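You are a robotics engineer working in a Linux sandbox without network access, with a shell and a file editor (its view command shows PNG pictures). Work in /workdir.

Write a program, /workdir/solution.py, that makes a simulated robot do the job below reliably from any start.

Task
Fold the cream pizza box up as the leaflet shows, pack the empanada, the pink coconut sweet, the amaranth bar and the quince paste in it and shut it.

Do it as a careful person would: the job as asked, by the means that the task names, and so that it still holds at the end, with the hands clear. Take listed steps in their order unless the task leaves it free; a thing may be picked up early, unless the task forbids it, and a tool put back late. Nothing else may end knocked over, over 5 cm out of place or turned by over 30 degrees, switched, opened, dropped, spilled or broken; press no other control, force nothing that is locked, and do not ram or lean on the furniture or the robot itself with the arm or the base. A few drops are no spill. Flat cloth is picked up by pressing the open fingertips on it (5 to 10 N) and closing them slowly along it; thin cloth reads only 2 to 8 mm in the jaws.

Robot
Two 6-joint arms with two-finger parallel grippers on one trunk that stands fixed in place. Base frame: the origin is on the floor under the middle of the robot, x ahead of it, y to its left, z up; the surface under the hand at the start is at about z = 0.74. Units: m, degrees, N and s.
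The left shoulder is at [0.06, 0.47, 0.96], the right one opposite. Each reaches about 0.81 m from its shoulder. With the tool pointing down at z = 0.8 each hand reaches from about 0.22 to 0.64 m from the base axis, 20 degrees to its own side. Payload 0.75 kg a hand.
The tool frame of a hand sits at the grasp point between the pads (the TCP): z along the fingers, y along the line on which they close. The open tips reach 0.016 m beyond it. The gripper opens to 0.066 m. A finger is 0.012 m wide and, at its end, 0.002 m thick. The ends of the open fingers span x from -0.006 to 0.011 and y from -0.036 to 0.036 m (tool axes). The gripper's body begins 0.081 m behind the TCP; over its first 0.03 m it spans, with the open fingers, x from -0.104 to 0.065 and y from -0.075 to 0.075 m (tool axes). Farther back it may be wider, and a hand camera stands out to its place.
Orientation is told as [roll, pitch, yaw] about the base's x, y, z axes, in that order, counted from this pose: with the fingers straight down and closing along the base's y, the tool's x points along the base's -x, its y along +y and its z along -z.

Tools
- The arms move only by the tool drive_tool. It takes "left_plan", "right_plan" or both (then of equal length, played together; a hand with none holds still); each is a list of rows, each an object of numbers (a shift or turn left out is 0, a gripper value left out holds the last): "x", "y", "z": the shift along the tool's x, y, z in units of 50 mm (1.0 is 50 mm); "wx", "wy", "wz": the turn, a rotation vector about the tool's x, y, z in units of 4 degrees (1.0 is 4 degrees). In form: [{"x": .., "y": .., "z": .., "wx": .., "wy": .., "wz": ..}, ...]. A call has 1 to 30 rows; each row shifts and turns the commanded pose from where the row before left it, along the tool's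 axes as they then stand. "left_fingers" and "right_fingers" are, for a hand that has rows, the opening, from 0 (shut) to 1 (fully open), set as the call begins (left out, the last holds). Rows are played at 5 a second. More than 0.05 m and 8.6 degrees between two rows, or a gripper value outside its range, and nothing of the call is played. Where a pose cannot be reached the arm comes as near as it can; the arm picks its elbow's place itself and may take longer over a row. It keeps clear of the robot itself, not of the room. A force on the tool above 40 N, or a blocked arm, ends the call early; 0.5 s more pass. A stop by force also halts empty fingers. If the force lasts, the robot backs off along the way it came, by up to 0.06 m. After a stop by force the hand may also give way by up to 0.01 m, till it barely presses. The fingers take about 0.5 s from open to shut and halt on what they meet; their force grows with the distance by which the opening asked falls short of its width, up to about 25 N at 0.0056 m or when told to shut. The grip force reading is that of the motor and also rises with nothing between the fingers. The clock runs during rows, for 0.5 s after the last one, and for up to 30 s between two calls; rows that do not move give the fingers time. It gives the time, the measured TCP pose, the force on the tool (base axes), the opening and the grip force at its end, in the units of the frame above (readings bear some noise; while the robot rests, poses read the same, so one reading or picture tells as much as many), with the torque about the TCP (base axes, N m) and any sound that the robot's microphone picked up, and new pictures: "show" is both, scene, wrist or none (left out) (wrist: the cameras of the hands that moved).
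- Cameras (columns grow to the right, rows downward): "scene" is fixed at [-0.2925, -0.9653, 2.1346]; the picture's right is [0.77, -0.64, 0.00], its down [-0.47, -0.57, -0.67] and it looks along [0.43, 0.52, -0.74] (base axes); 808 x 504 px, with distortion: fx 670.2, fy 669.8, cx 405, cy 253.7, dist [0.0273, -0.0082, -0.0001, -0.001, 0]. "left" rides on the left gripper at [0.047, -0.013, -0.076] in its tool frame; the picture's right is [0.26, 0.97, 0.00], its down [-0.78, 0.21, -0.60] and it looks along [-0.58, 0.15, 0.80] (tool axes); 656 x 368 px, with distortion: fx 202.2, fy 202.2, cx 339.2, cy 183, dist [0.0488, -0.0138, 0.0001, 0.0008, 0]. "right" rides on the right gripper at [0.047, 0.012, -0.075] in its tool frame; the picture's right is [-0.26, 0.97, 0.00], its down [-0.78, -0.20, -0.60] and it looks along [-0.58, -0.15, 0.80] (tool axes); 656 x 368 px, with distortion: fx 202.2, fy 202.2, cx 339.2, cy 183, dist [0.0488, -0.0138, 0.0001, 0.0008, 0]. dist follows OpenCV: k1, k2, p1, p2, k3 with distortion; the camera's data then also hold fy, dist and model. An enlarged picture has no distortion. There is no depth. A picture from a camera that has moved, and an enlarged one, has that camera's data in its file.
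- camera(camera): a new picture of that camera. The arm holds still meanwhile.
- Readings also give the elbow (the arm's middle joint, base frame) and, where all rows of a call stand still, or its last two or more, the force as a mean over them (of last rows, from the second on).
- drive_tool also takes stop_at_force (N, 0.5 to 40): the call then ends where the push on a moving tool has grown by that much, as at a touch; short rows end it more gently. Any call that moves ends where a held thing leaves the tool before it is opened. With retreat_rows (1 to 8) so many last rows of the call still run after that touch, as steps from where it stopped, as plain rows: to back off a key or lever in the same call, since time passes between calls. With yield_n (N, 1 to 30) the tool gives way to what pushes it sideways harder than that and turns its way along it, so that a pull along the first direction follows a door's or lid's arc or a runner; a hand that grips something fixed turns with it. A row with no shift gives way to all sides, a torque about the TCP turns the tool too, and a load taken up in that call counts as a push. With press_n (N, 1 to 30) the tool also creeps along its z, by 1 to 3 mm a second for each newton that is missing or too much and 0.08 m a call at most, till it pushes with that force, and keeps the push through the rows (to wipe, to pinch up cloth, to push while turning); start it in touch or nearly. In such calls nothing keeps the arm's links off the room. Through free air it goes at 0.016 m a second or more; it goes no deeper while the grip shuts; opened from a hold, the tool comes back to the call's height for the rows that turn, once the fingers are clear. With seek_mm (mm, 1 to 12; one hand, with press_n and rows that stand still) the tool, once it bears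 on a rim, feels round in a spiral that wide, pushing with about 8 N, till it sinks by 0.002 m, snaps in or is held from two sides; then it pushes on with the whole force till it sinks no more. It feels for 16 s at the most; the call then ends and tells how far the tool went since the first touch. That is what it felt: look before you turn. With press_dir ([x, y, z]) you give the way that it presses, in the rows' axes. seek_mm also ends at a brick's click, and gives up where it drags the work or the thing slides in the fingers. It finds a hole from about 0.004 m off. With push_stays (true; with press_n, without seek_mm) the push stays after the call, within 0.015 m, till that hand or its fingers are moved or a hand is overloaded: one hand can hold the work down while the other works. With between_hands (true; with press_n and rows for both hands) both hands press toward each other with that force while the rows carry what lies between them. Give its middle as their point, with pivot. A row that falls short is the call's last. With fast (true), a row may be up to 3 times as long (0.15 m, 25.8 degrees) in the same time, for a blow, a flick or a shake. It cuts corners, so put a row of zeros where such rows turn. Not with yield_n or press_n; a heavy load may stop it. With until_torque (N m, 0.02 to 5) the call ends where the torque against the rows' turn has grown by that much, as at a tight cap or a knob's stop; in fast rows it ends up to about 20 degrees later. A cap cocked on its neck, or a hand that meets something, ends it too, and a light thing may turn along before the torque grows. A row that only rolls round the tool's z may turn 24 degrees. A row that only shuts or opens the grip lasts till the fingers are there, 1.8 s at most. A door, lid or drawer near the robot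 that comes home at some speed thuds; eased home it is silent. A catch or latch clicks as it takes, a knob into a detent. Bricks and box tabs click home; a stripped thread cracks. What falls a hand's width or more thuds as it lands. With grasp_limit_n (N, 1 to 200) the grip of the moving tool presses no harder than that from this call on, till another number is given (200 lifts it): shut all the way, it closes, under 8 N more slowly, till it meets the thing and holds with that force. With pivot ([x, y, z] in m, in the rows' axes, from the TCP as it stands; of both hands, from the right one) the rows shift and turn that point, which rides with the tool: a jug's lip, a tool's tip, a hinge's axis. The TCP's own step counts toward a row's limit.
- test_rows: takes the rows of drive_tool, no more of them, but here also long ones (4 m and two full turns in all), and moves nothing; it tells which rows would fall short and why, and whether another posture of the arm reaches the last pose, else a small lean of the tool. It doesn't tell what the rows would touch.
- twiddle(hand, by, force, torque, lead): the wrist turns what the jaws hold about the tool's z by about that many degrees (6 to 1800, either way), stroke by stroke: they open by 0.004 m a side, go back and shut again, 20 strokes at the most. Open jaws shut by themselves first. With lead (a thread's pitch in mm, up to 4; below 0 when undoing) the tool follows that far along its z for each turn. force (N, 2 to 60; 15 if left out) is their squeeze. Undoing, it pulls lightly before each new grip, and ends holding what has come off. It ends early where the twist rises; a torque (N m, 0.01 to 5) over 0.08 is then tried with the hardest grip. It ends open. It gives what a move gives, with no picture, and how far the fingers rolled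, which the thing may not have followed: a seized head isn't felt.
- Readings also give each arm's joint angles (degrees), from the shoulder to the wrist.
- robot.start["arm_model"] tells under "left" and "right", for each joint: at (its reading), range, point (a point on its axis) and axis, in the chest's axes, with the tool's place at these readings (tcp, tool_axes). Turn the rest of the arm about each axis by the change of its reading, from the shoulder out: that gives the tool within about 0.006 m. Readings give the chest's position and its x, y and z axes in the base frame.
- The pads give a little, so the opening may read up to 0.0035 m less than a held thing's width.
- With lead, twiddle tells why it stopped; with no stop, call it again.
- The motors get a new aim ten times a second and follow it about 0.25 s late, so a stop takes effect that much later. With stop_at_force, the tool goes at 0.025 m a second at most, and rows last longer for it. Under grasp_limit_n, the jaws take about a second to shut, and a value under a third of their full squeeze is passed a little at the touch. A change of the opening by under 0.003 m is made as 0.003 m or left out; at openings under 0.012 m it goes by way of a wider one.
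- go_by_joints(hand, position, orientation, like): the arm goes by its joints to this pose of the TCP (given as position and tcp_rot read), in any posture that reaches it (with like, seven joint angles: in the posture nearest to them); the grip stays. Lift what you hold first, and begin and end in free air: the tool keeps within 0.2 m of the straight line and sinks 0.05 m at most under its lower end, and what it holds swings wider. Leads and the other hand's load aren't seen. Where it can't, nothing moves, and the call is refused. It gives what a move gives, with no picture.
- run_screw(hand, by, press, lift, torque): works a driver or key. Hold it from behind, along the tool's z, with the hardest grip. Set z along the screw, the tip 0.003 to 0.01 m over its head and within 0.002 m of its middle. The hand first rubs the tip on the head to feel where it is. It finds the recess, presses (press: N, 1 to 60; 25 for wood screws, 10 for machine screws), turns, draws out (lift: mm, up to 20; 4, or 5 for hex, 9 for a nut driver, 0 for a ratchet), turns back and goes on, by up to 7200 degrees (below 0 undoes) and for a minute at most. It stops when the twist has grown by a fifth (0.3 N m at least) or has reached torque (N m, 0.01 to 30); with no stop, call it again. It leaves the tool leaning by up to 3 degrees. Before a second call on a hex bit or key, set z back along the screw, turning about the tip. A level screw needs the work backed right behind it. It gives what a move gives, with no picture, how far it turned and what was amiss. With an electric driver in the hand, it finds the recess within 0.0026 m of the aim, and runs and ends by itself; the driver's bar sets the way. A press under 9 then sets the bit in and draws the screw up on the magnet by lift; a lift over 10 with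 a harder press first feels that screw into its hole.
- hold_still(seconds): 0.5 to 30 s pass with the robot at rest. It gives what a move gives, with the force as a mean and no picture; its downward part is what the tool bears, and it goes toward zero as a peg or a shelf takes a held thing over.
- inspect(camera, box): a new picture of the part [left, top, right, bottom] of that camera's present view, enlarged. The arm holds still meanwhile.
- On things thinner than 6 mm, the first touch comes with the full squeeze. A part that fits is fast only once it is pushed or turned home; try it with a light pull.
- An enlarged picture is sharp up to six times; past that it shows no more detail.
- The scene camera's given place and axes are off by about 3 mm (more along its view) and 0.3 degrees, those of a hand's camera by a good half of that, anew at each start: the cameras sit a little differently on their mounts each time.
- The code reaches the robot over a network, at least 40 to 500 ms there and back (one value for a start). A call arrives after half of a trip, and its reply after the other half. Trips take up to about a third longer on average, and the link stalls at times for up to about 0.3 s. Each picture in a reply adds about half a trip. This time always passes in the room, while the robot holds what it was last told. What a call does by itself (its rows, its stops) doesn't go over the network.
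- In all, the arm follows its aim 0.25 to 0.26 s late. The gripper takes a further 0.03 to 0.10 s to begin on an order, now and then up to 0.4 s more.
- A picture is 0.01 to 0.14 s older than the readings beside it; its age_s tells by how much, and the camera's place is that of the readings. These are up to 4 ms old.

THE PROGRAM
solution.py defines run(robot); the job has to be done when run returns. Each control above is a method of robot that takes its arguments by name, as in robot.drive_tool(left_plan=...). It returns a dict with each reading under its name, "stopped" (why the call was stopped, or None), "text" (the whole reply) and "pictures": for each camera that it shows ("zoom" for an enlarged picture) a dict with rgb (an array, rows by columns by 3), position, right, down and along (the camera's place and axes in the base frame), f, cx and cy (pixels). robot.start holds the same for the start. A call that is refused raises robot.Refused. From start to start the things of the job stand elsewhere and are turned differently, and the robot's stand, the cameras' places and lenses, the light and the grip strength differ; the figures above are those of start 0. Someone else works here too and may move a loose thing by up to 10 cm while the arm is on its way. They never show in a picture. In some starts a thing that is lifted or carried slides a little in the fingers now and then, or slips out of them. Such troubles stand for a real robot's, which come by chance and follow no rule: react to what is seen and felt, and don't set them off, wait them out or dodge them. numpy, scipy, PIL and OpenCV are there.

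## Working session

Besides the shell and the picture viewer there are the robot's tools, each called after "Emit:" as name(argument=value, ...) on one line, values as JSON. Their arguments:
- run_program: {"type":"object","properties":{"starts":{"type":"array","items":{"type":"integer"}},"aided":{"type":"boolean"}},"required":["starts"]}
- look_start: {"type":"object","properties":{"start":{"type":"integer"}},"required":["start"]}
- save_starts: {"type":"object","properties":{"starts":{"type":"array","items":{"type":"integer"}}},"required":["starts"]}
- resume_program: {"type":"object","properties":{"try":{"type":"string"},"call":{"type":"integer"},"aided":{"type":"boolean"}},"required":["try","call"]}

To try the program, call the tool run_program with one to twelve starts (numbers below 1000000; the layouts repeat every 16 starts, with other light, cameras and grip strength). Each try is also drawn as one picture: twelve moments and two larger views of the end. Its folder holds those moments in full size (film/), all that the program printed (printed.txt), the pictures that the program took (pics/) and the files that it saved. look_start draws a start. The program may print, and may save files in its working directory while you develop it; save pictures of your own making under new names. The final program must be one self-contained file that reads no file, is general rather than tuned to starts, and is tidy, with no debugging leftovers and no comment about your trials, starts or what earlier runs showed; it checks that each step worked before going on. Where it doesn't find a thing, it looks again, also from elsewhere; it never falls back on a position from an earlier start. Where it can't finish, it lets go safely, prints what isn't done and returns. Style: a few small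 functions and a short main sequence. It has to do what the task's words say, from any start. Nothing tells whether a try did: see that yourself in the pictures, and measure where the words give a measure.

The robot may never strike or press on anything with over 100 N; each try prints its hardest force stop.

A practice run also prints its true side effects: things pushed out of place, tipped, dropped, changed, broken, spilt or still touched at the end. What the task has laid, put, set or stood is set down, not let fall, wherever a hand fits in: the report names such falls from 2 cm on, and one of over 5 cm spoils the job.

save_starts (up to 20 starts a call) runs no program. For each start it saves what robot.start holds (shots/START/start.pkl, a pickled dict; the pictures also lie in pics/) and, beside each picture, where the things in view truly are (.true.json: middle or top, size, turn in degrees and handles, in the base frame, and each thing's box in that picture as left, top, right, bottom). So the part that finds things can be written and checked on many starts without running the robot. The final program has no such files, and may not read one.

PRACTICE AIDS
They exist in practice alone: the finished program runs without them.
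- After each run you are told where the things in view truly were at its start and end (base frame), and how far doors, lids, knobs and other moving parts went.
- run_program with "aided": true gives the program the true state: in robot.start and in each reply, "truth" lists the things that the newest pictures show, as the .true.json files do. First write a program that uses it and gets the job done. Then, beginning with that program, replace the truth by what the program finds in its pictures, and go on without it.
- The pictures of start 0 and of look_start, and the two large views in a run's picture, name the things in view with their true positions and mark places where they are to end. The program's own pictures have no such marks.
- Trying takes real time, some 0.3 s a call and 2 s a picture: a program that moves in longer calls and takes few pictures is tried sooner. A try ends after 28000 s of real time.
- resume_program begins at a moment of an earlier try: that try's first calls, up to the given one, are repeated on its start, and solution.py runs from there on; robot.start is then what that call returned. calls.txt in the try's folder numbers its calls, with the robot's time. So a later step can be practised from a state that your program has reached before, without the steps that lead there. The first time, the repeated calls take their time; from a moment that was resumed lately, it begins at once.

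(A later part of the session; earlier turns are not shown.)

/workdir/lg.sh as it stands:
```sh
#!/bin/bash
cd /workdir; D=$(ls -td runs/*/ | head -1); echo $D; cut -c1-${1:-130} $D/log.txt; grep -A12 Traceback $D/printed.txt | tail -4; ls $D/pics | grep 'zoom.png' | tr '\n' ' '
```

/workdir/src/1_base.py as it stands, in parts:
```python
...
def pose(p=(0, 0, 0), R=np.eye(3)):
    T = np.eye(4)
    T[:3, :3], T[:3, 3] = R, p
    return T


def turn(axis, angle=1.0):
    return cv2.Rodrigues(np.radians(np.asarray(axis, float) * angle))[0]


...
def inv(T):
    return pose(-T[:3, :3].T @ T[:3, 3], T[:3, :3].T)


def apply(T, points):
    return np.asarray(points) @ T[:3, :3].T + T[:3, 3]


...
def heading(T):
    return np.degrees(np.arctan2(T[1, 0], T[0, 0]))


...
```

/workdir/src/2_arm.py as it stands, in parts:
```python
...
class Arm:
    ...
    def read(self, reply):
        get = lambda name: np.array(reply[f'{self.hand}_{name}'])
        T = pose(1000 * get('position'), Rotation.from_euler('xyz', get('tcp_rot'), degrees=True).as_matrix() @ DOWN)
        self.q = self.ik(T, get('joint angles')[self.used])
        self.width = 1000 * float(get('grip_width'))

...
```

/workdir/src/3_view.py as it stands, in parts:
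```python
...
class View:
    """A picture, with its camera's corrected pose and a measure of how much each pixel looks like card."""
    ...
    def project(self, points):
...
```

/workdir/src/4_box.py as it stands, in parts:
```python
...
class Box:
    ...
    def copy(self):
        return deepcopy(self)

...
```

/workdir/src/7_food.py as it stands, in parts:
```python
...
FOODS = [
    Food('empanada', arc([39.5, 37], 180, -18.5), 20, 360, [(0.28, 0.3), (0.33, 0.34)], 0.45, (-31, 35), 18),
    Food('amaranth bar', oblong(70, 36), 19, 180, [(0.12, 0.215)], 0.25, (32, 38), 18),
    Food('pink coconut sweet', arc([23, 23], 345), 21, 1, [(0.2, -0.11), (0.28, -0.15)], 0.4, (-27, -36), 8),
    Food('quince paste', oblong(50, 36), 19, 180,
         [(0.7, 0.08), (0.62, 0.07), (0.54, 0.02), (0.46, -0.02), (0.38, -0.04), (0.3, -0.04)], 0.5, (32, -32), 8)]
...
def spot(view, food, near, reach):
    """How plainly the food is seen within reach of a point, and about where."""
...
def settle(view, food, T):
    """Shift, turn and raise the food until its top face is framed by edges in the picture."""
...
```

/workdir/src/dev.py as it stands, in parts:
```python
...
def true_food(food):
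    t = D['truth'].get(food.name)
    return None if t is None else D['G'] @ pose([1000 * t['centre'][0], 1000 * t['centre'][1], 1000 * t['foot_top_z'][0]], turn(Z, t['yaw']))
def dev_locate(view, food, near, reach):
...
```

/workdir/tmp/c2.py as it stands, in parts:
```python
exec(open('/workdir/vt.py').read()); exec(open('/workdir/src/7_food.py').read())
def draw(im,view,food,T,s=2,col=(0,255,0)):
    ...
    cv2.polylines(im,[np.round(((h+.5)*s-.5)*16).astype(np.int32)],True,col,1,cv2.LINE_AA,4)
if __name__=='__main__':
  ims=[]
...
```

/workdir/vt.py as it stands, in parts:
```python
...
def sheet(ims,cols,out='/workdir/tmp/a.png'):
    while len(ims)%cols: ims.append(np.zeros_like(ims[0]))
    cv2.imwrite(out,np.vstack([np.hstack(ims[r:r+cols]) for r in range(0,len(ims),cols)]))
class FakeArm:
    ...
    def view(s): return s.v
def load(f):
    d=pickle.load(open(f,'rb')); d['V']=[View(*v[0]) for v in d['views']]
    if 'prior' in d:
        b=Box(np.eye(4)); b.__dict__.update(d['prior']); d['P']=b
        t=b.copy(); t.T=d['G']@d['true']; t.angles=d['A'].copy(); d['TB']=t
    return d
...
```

Emit:
resume_program(try="056_start1", call=561, aided=true)

```text
start 1: the program ran to its end; ended at 1198 s after 130 calls; force stops 0; side effects: none; picture: runs/057_start1/film.png
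truly, at the start (base frame, m): cream pizza box middle [0.428, 0.063, 0.741], turned 1.0 degrees; empanada middle [0.444, -0.359, 0.759], turned -163.0 degrees; cream pizza box inside top [0.428, 0.065, 0.743], turned 1.0 degrees; pink coconut sweet middle [0.413, -0.279, 0.759], turned 107.0 degrees; amaranth bar middle [0.512, -0.249, 0.758], turned -167.0 degrees; quince paste middle [0.542, -0.328, 0.758], turned -159.0 degrees; cream pizza box left side middle [0.322, 0.062, 0.741], turned to 0.0 degrees (shut 90.0, open 0.0); sweets board middle [0.478, -0.303, 0.744], turned 107.0 degrees; cream pizza box left front ear middle [0.323, -0.05, 0.741], turned to -0.0 degrees (shut 90.0, open 0.0); cream pizza box front wall middle [0.429, -0.048, 0.741], turned to -0.0 degrees (shut 90.0, open 0.0); cream pizza box wall top middle [0.429, -0.076, 0.741], turned to -0.0 degrees (shut 90.0, open 0.0); cream pizza box left back ear middle [0.321, 0.173, 0.741], turned to 0.0 degrees (shut 90.0, open 0.0); cream pizza box back wall middle [0.427, 0.175, 0.741], turned to -0.0 degrees (shut 90.0, open 0.0); cream pizza box inner wall middle [0.43, -0.103, 0.741], turned to 0.0 degrees (shut 90.0, open 0.0); cream pizza box right side middle [0.534, 0.065, 0.741], turned to 0.0 degrees (shut 90.0, open 0.0); cream pizza box right front ear middle [0.535, -0.048, 0.741], turned to -0.0 degrees (shut 90.0, open 0.0)
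truly, at the end (base frame, m): cream pizza box middle [0.401, -0.051, 0.741], turned 2.0 degrees; cream pizza box inside top [0.4, -0.049, 0.743], turned 2.0 degrees; cream pizza box wall top middle [0.404, -0.134, 0.791], turned to 78.0 degrees (shut 90.0, open 0.0); cream pizza box back wall middle [0.397, 0.037, 0.766], turned to 87.7 degrees (shut 90.0, open 0.0); cream pizza box left back ear middle [0.343, 0.03, 0.766], turned to 89.7 degrees (shut 90.0, open 0.0); cream pizza box lid flap middle [0.404, -0.126, 0.769], turned to 86.9 degrees (shut 90.0, open 0.0); cream pizza box inner wall middle [0.404, -0.131, 0.768], turned to 101.0 degrees (shut 90.0, open 0.0); cream pizza box lid middle [0.4, -0.044, 0.79], turned to 92.9 degrees (shut 90.0, open 0.0); cream pizza box front wall middle [0.404, -0.138, 0.766], turned to 89.6 degrees (shut 90.0, open 0.0); cream pizza box left front ear middle [0.352, -0.136, 0.766], turned to 89.6 degrees (shut 90.0, open 0.0); cream pizza box right lid wing middle [0.476, -0.044, 0.771], turned to 95.1 degrees (shut 90.0, open 0.0); cream pizza box left lid wing middle [0.326, -0.05, 0.771], turned to 96.4 degrees (shut 90.0, open 0.0); cream pizza box right side middle [0.482, -0.048, 0.766], turned to 89.3 degrees (shut 90.0, open 0.0); cream pizza box left side middle [0.319, -0.054, 0.766], turned to 89.3 degrees (shut 90.0, open 0.0); sweets board middle [0.478, -0.303, 0.744], turned 107.0 degrees; pizza box leaflet middle [0.794, 0.035, 0.873], turned -87.0 degrees
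truly, parts that move: cream pizza box left side turns from 90 (shut) to 0 (open) degrees: 0 at the start, 0 to 141.8 on the way, 89.3 at the end; cream pizza box left front ear turns from 90 (shut) to 0 (open) degrees: -0 at the start, -25.2 to 136 on the way, 89.6 at the end; cream pizza box front wall turns from 90 (shut) to 0 (open) degrees: -0 at the start, -0.1 to 90.6 on the way, 89.6 at the end; cream pizza box wall top turns from 90 (shut) to 0 (open) degrees: -0 at the start, -0 to 80.1 on the way, 78 at the end; cream pizza box left back ear turns from 90 (shut) to 0 (open) degrees: 0 at the start, -15.1 to 152 on the way, 89.7 at the end; cream pizza box back wall turns from 90 (shut) to 0 (open) degrees: -0 at the start, -0.1 to 90.5 on the way, 87.7 at the end; cream pizza box inner wall turns from 90 (shut) to 0 (open) degrees: 0 at the start, 0 to 147.5 on the way, 101 at the end; cream pizza box right side turns from 90 (shut) to 0 (open) degrees: 0 at the start, 0 to 141.9 on the way, 89.3 at the end
```

```bash
cd /workdir; ./lg.sh
```

```text
runs/057_start1/
83 hover empa 0.72 [ 1  2 -2 -1] [  29 -317    9] -163
84 hover empa 0.83 [ 1  2 -3  0] [  29 -317    9] -163
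  width 35.6
85 put  | LOST [-1 -1  0]
87 packed empa 0.84 [ 8  1  3 -3] [-33  37   3] -87
88 hover amar 0.45 [-1  1 -6  0] [ 103 -210    9] -167
89 hover amar 0.53 [-1  1 -6  0] [ 102 -211    9] -167
  width 34.6
90 put  | LOST [-1  0  0]
92 packed amar 0.68 [ 9 -4  7  0] [29 38  3] -87
93 hover pink 0.71 [ -2   0 -10   0] [   3 -234    9] 107
94 hover pink 0.48 [  0   1 -11   0] [   2 -234    9] 107
  width 45.2
97 packed pink 0.71 [-3  0  4  0] [-30 -38   3] 93
98 hover quin 0.84 [ 20 -10  13   1] [ 129 -291    9] -159
99 hover quin 0.87 [ 5  1  1 -1] [ 129 -291    9] -159
  width 31.4
100 put  | LOST [-2 -2  0]
102 packed quin 0.84 [ 6 -4 11  0] [ 29 -25   3] -87
MARK pack 1113.8 [398. -44.] 3 FW90 WT78 IW101 BW42 LID8 LF63 SL89 FL90 BL89 WL97 SR89 FR90 BR91 WR96 59:41
105 tuck_lid BW90 LID69
106 shut BW88 LID93 LF87
MARK shut 1198.0 [401. -51.] 2 FW90 WT78 IW101 BW88 LID93 LF87 SL89 FL90 BL90 WL96 SR89 FR90 BR91 WR95 01:27
747_zoom.png 
```

```bash
cd /workdir; cat > fv.py <<'E'
"""fv.py [show] RUN... : re-run food perception on dumps; table of errors; overlays in tmp/a.png"""
exec(open('/workdir/vt.py').read()); exec(open('/workdir/src/7_food.py').read())
def draw(im,view,food,T,s,col):
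    h=view.project(apply(T,np.insert(food.top,2,food.height,axis=1)))
    cv2.polylines(im,[np.round(((h+.5)*s-.5)*16).astype(np.int32)],True,col,1,cv2.LINE_AA,4)
def cases(runs):
    for r in runs:
        for f in sorted(glob.glob(f'/workdir/runs/{r}*/data/*food.pkl')):
            d=pickle.load(open(f,'rb')); food=[x for x in FOODS if x.name==d['food']][0]; t=d['truth'].get(food.name)
            if t is None or d['G'] is None: continue
            R=d['G']@pose([1000*t['centre'][0],1000*t['centre'][1],1000*t['foot_top_z'][0]],turn(Z,t['yaw']))
            yield f.split('/')[3][:3]+':'+f.split('/')[-1][:3],d,View(*d['views'][-1][0]),food,R
if __name__=='__main__':
    ims=[]; show=sys.argv[1]=='show'
    for tag,d,v,food,R in cases(sys.argv[1+show:]):
        a,T0=spot(v,food,d['near'],d['reach']); T=settle(v,food,T0)
        e=[np.r_[apply(inv(R),P[:3,3]),(heading(P)-heading(R)+90)%180-90 if food.symmetry>1 else 0].round().astype(int) for P in (T0,T)]
        print(tag,d['tag'],food.name[:4],'%.2f'%a,*e)
        im=cv2.resize(v.rgb.clip(0,255).astype(np.uint8)[...,::-1],None,fx=2,fy=2).copy(); draw(im,v,food,R,2,(255,0,0)); draw(im,v,food,T,2,(0,255,0))
        c=(2*v.project(R[:3,3]+20*Z)).astype(int); x,y=np.clip(c-180,0,[1312-360,736-360]); im=im[y:y+360,x:x+360].copy(); cv2.putText(im,tag,(3,14),0,.5,(0,255,255)); ims.append(im)
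    if show: sheet(ims[:20],4 if len(ims)<=12 else 5)
E
python3 fv.py show 057
```

```text
057:083 hover empa 0.72 [3 0 0 1] [ 1  2 -2 -1]
057:084 hover empa 0.83 [-1  2  0  1] [ 1  2 -3  0]
057:087 packed empa 0.84 [ 5  0  6 -3] [ 8  1  3 -3]
057:088 hover amar 0.45 [-2  0  0  5] [-1  1 -6  0]
057:089 hover amar 0.53 [-1  2  0 -1] [-1  1 -6  0]
057:092 packed amar 0.68 [ 7 -2  6 -3] [ 9 -4  7  0]
057:093 hover pink 0.71 [-2  2  0  0] [ -2   0 -10   0]
057:094 hover pink 0.48 [-2  1  0  0] [  0   1 -11   0]
057:097 packed pink 0.71 [-4  2  6  0] [-3  0  4  0]
057:098 hover quin 0.84 [ 2 -1  0  3] [ 20 -10  13   1]
057:099 hover quin 0.87 [1 2 0 3] [ 5  1  1 -1]
057:102 packed quin 0.84 [ 4 -1  6  3] [ 6 -4 11  0]
```

View /workdir/tmp/a.png

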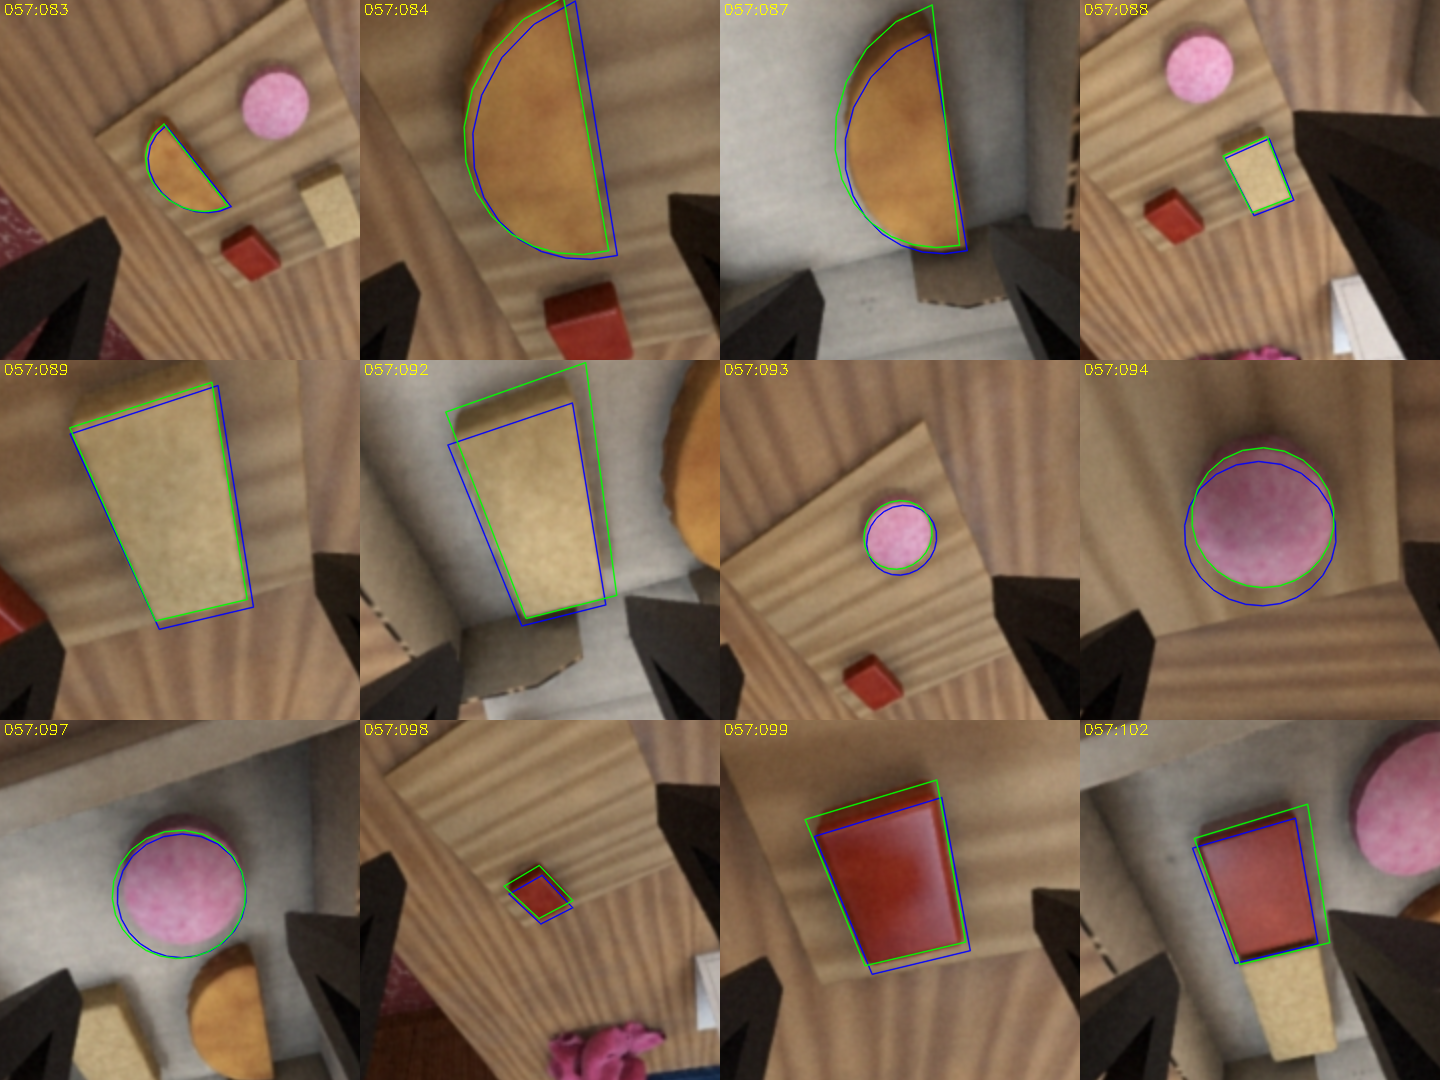

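```bash
cd /workdir; cat ov.py ev.py; python3 ov.py 057 85:0t 85:1t 86:0t 86:1t
```

```text
"""ov.py run n[:view][t] ... -> overlays of the tracker's result (t: of the truth)"""
exec(open('/workdir/vt.py').read())
ims=[]
for a in sys.argv[2:]:
    t=a.endswith('t'); p=a.endswith('p'); n,*k=a.rstrip('tp').split(':'); d=load(glob.glob('/workdir/runs/%s*/data/%03d_*.pkl'%(sys.argv[1],int(n)))[0])
    b=d['TB'] if t else d['P'] if p else relook(d)[1]
    for i in ([int(k[0])] if k else range(len(d['V']))):
        im=overlay(d['V'][i],b,1.2); cv2.putText(im,a+' '+d['tag']+' '+d['views'][i][1],(4,16),0,.55,(0,255,255),1); ims.append(im)
sheet(ims,2)
"""ev.py mode runs... : re-run look on recorded pictures. mode 0: recorded priors; 1: perturbed"""
import os; os.environ['OMP_NUM_THREADS']=os.environ['OPENBLAS_NUM_THREADS']='1'
exec(open('/workdir/vt.py').read()); cv2.setNumThreads(1)
from multiprocessing import Pool
mode=int(sys.argv[1]); files=sum([sorted(glob.glob('/workdir/runs/%s*/data/*look.pkl'%r)) for r in sys.argv[2:]],[])
def one(f):
    d=load(f); P,T=d['P'],d['TB']; rng=np.random.default_rng(hash(f[-12:-9].encode()[-1])+int(f[-12:-9])*10+mode)
    if 'slacks' not in d['prior']:
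        P.slacks=np.where(np.abs(d['A'])>3,2.,0)
        for i,n in enumerate(NAMES):
            if 'ear' in n and d['A'][PARENTS[i]]>50 and d['A'][i]<30: P.doubts[i]=max(P.doubts[i],5); P.slacks[i]=2
    w=(P.doubts>=6)&(P.slacks>0)
    if mode:
        P.T=T.T@twist(rng.normal(size=6)*[4,4,0,0,0,1.5]*(2.2 if rng.random()<.25 else 1)); P.angles=P.angles+w*rng.normal(size=15)*(30 if rng.random()<.25 else 6)
    t=time.time(); ok,b=relook(d,P); t=time.time()-t
    return f[14:17]+':'+f[-12:-9],d['tag'],ok,untwist(inv(T.T)@b.T)[[0,1,5]],(b.angles-d['A'])*d['fresh'],w,b.doubts,LAST[0],t
with Pool(2) as p: R=p.map(one,files,1)
for n,tag,ok,e,da,w,db,fit,t in R:
    if not ok or np.abs(e/[2.5,2.5,1.5]).max()>1 or np.abs(da*w).max()>5 or np.abs(da).max()>12:
        print(n,tag,'' if ok else 'LOST','f%.2f s%d'%(fit.found,fit.score),e,*['%s%+d%s(%.0f,%.1f)'%(SH[k],da[i],'*'*int(w[i]),db[i],fit.support[i]) for i,k in enumerate(NAMES) if abs(da[i])>(5 if w[i] else 9)])
E=np.array([r[3] for r in R if r[2]]); W=np.concatenate([r[4][r[5]] for r in R if r[2]]); F=np.array([r[7].found for r in R])
print(len(R),'pose rms',np.sqrt((E**2).mean(0)),'worked rms %.1f med %.1f'%(np.sqrt((W**2).mean()),np.median(np.abs(W))),'found pct',np.percentile(F,[2,10,50]).round(2).tolist(),'time %.1f'%np.mean([r[8] for r in R]))
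```

View /workdir/tmp/a.png

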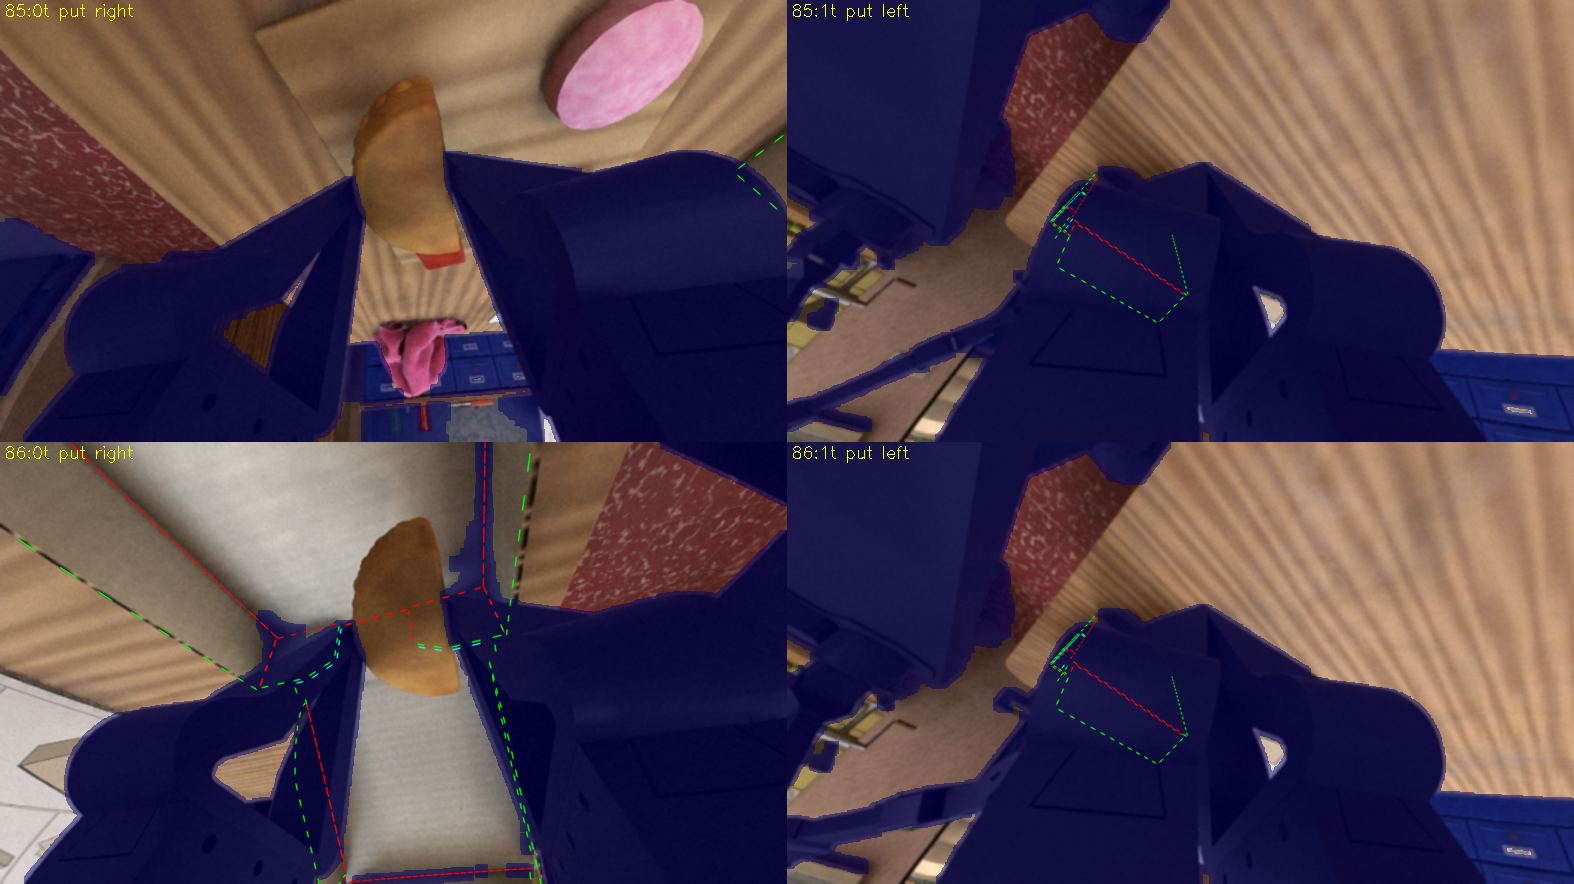

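```bash
cd /workdir
grep -h heard runs/05*/log.txt | sort | uniq -c; cut -c1-120 runs/056*/log.txt
```

```text
      1   TEXT note heard: click, click
cal left [ 0.4  0.3  0.3 -2.   0.2 -0.8] [-2.   0.8  0.7 -0.   0.1  0.1] [-0.1  4.2  0.1]
cal right [-1.1  0.  -0.1  3.5  2.4 -0.5] [ 1.5  0.4 -0.5 -0.1  0.  -0. ] [-1.   3.9  0.1]
MARK calibrate_arms 124.9 [403. 120.] 0  04:19
6 crimp:SR SR13
8 crimp:SL SL12
11 sweep:SL SL114
12 sweep:SL SL134 FL-13 | OFF [0 0 0] FL+13
13 sweep:SL SL138 FL-19 BL-6
14 sweep:SL BL-9 | OFF [0 1 0] FL+8 BL+9
15 sweep:SL SL84 FL-11 BL-2 | OFF [3 2 0] FL-10 BL-7
17 sweep:SR SR104
18 sweep:SR SR130 FR-8 | OFF [0 1 0] FR+7
19 sweep:SR FR-12
20 sweep:SR SR133 FR-14 | OFF [0 0 0] FR+6
21 sweep:SR SR138 FR-22 BR-6 | OFF [ 0  0 -1] FR+6
22 sweep:SR SR85 FR-13 | OFF [ 3  3 -1] FR-8
24 turn_ear:left SL79 BL77
26 turn_ear:righ SR76 BR78 | OFF [-1  0  0] SR+6
MARK fold_sides 330.2 [401. 120.] 1 SL79 FL-11 BL77 SR76 FR-13 BR78 08:14
28 bring BL66 BR68 moved [ 5 11  2] | OFF [-1 -2  0] BL+11 BR+10
35 crimp:IW IW18
37 crimp:IW IW27
39 turn_ear:left FL78
40 nudge:left  | LOST [-1 -1  0]
41 turn_ear:righ SL85
42 turn_ear:righ FR78 BR64
MARK fold_front_ears 501.0 [391.  46.] 0 IW27 SL85 FL78 BL64 SR85 FR78 BR64 11:35
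46 curl_front FW6 IW88
48 press_front FW90 WT60 IW120 SL88 FL90 SR88 FR90 | LOST [ 0 -1  1] FL-11 FR-12
  TEXT note heard: click, click
49 pinch_ear:left WT80 IW100
50 pinch_ear:left BL89
52 pinch_ear:righ BR92
MARK fold_front 668.9 [389.  46.] 0 FW90 WT78 IW101 SL89 FL90 BL89 SR89 FR90 BR92 15:25
54 bring  moved [ 2 14  1]
56 bring  moved [2 7 1]
58 crimp:WR WR12
60 crimp:LF LF13
62 crimp:WL WL12
65 sweep:WL BL97 WL118 moved [-4 -1 -3] | OFF [4 0 1] BL-7 WL+15
66 sweep:WL WL164
67 sweep:WL WL97
69 sweep:WR BL94 BR102 WR86 moved [5 5 4] | OFF [-2  0  0] BR-10 WR+31
70 sweep:WR WR162
71 sweep:WR WR96
73 sweep:LF LF80
74 sweep:LF LF98
75 sweep:LF LF105
76 sweep:LF LF64
MARK fold_lid_panels 882.0 [400. -41.] 3 FW90 WT78 IW101 LF64 SL89 FL90 BL94 WL97 SR89 FR90 BR102 WR96 20:01
77 hold BL90 BR92 | OFF [0 0 0] BR+10
79 lift_lid BW21
81 prop_lid BW43 LID8
MARK open_lid 969.1 [398. -44.] 3 FW90 WT78 IW101 BW43 LID8 LF63 SL89 FL90 BL89 WL97 SR89 FR90 BR91 WR96 21:49
85 tuck_lid BW90 LID69
86 shut BW88 LID92 LF87 moved [  0 -10  -1]
MARK shut 1042.0 [399. -58.] 2 FW90 WT78 IW101 BW88 LID92 LF87 SL89 FL90 BL89 WL96 SR89 FR90 BR90 WR95 23:12
```

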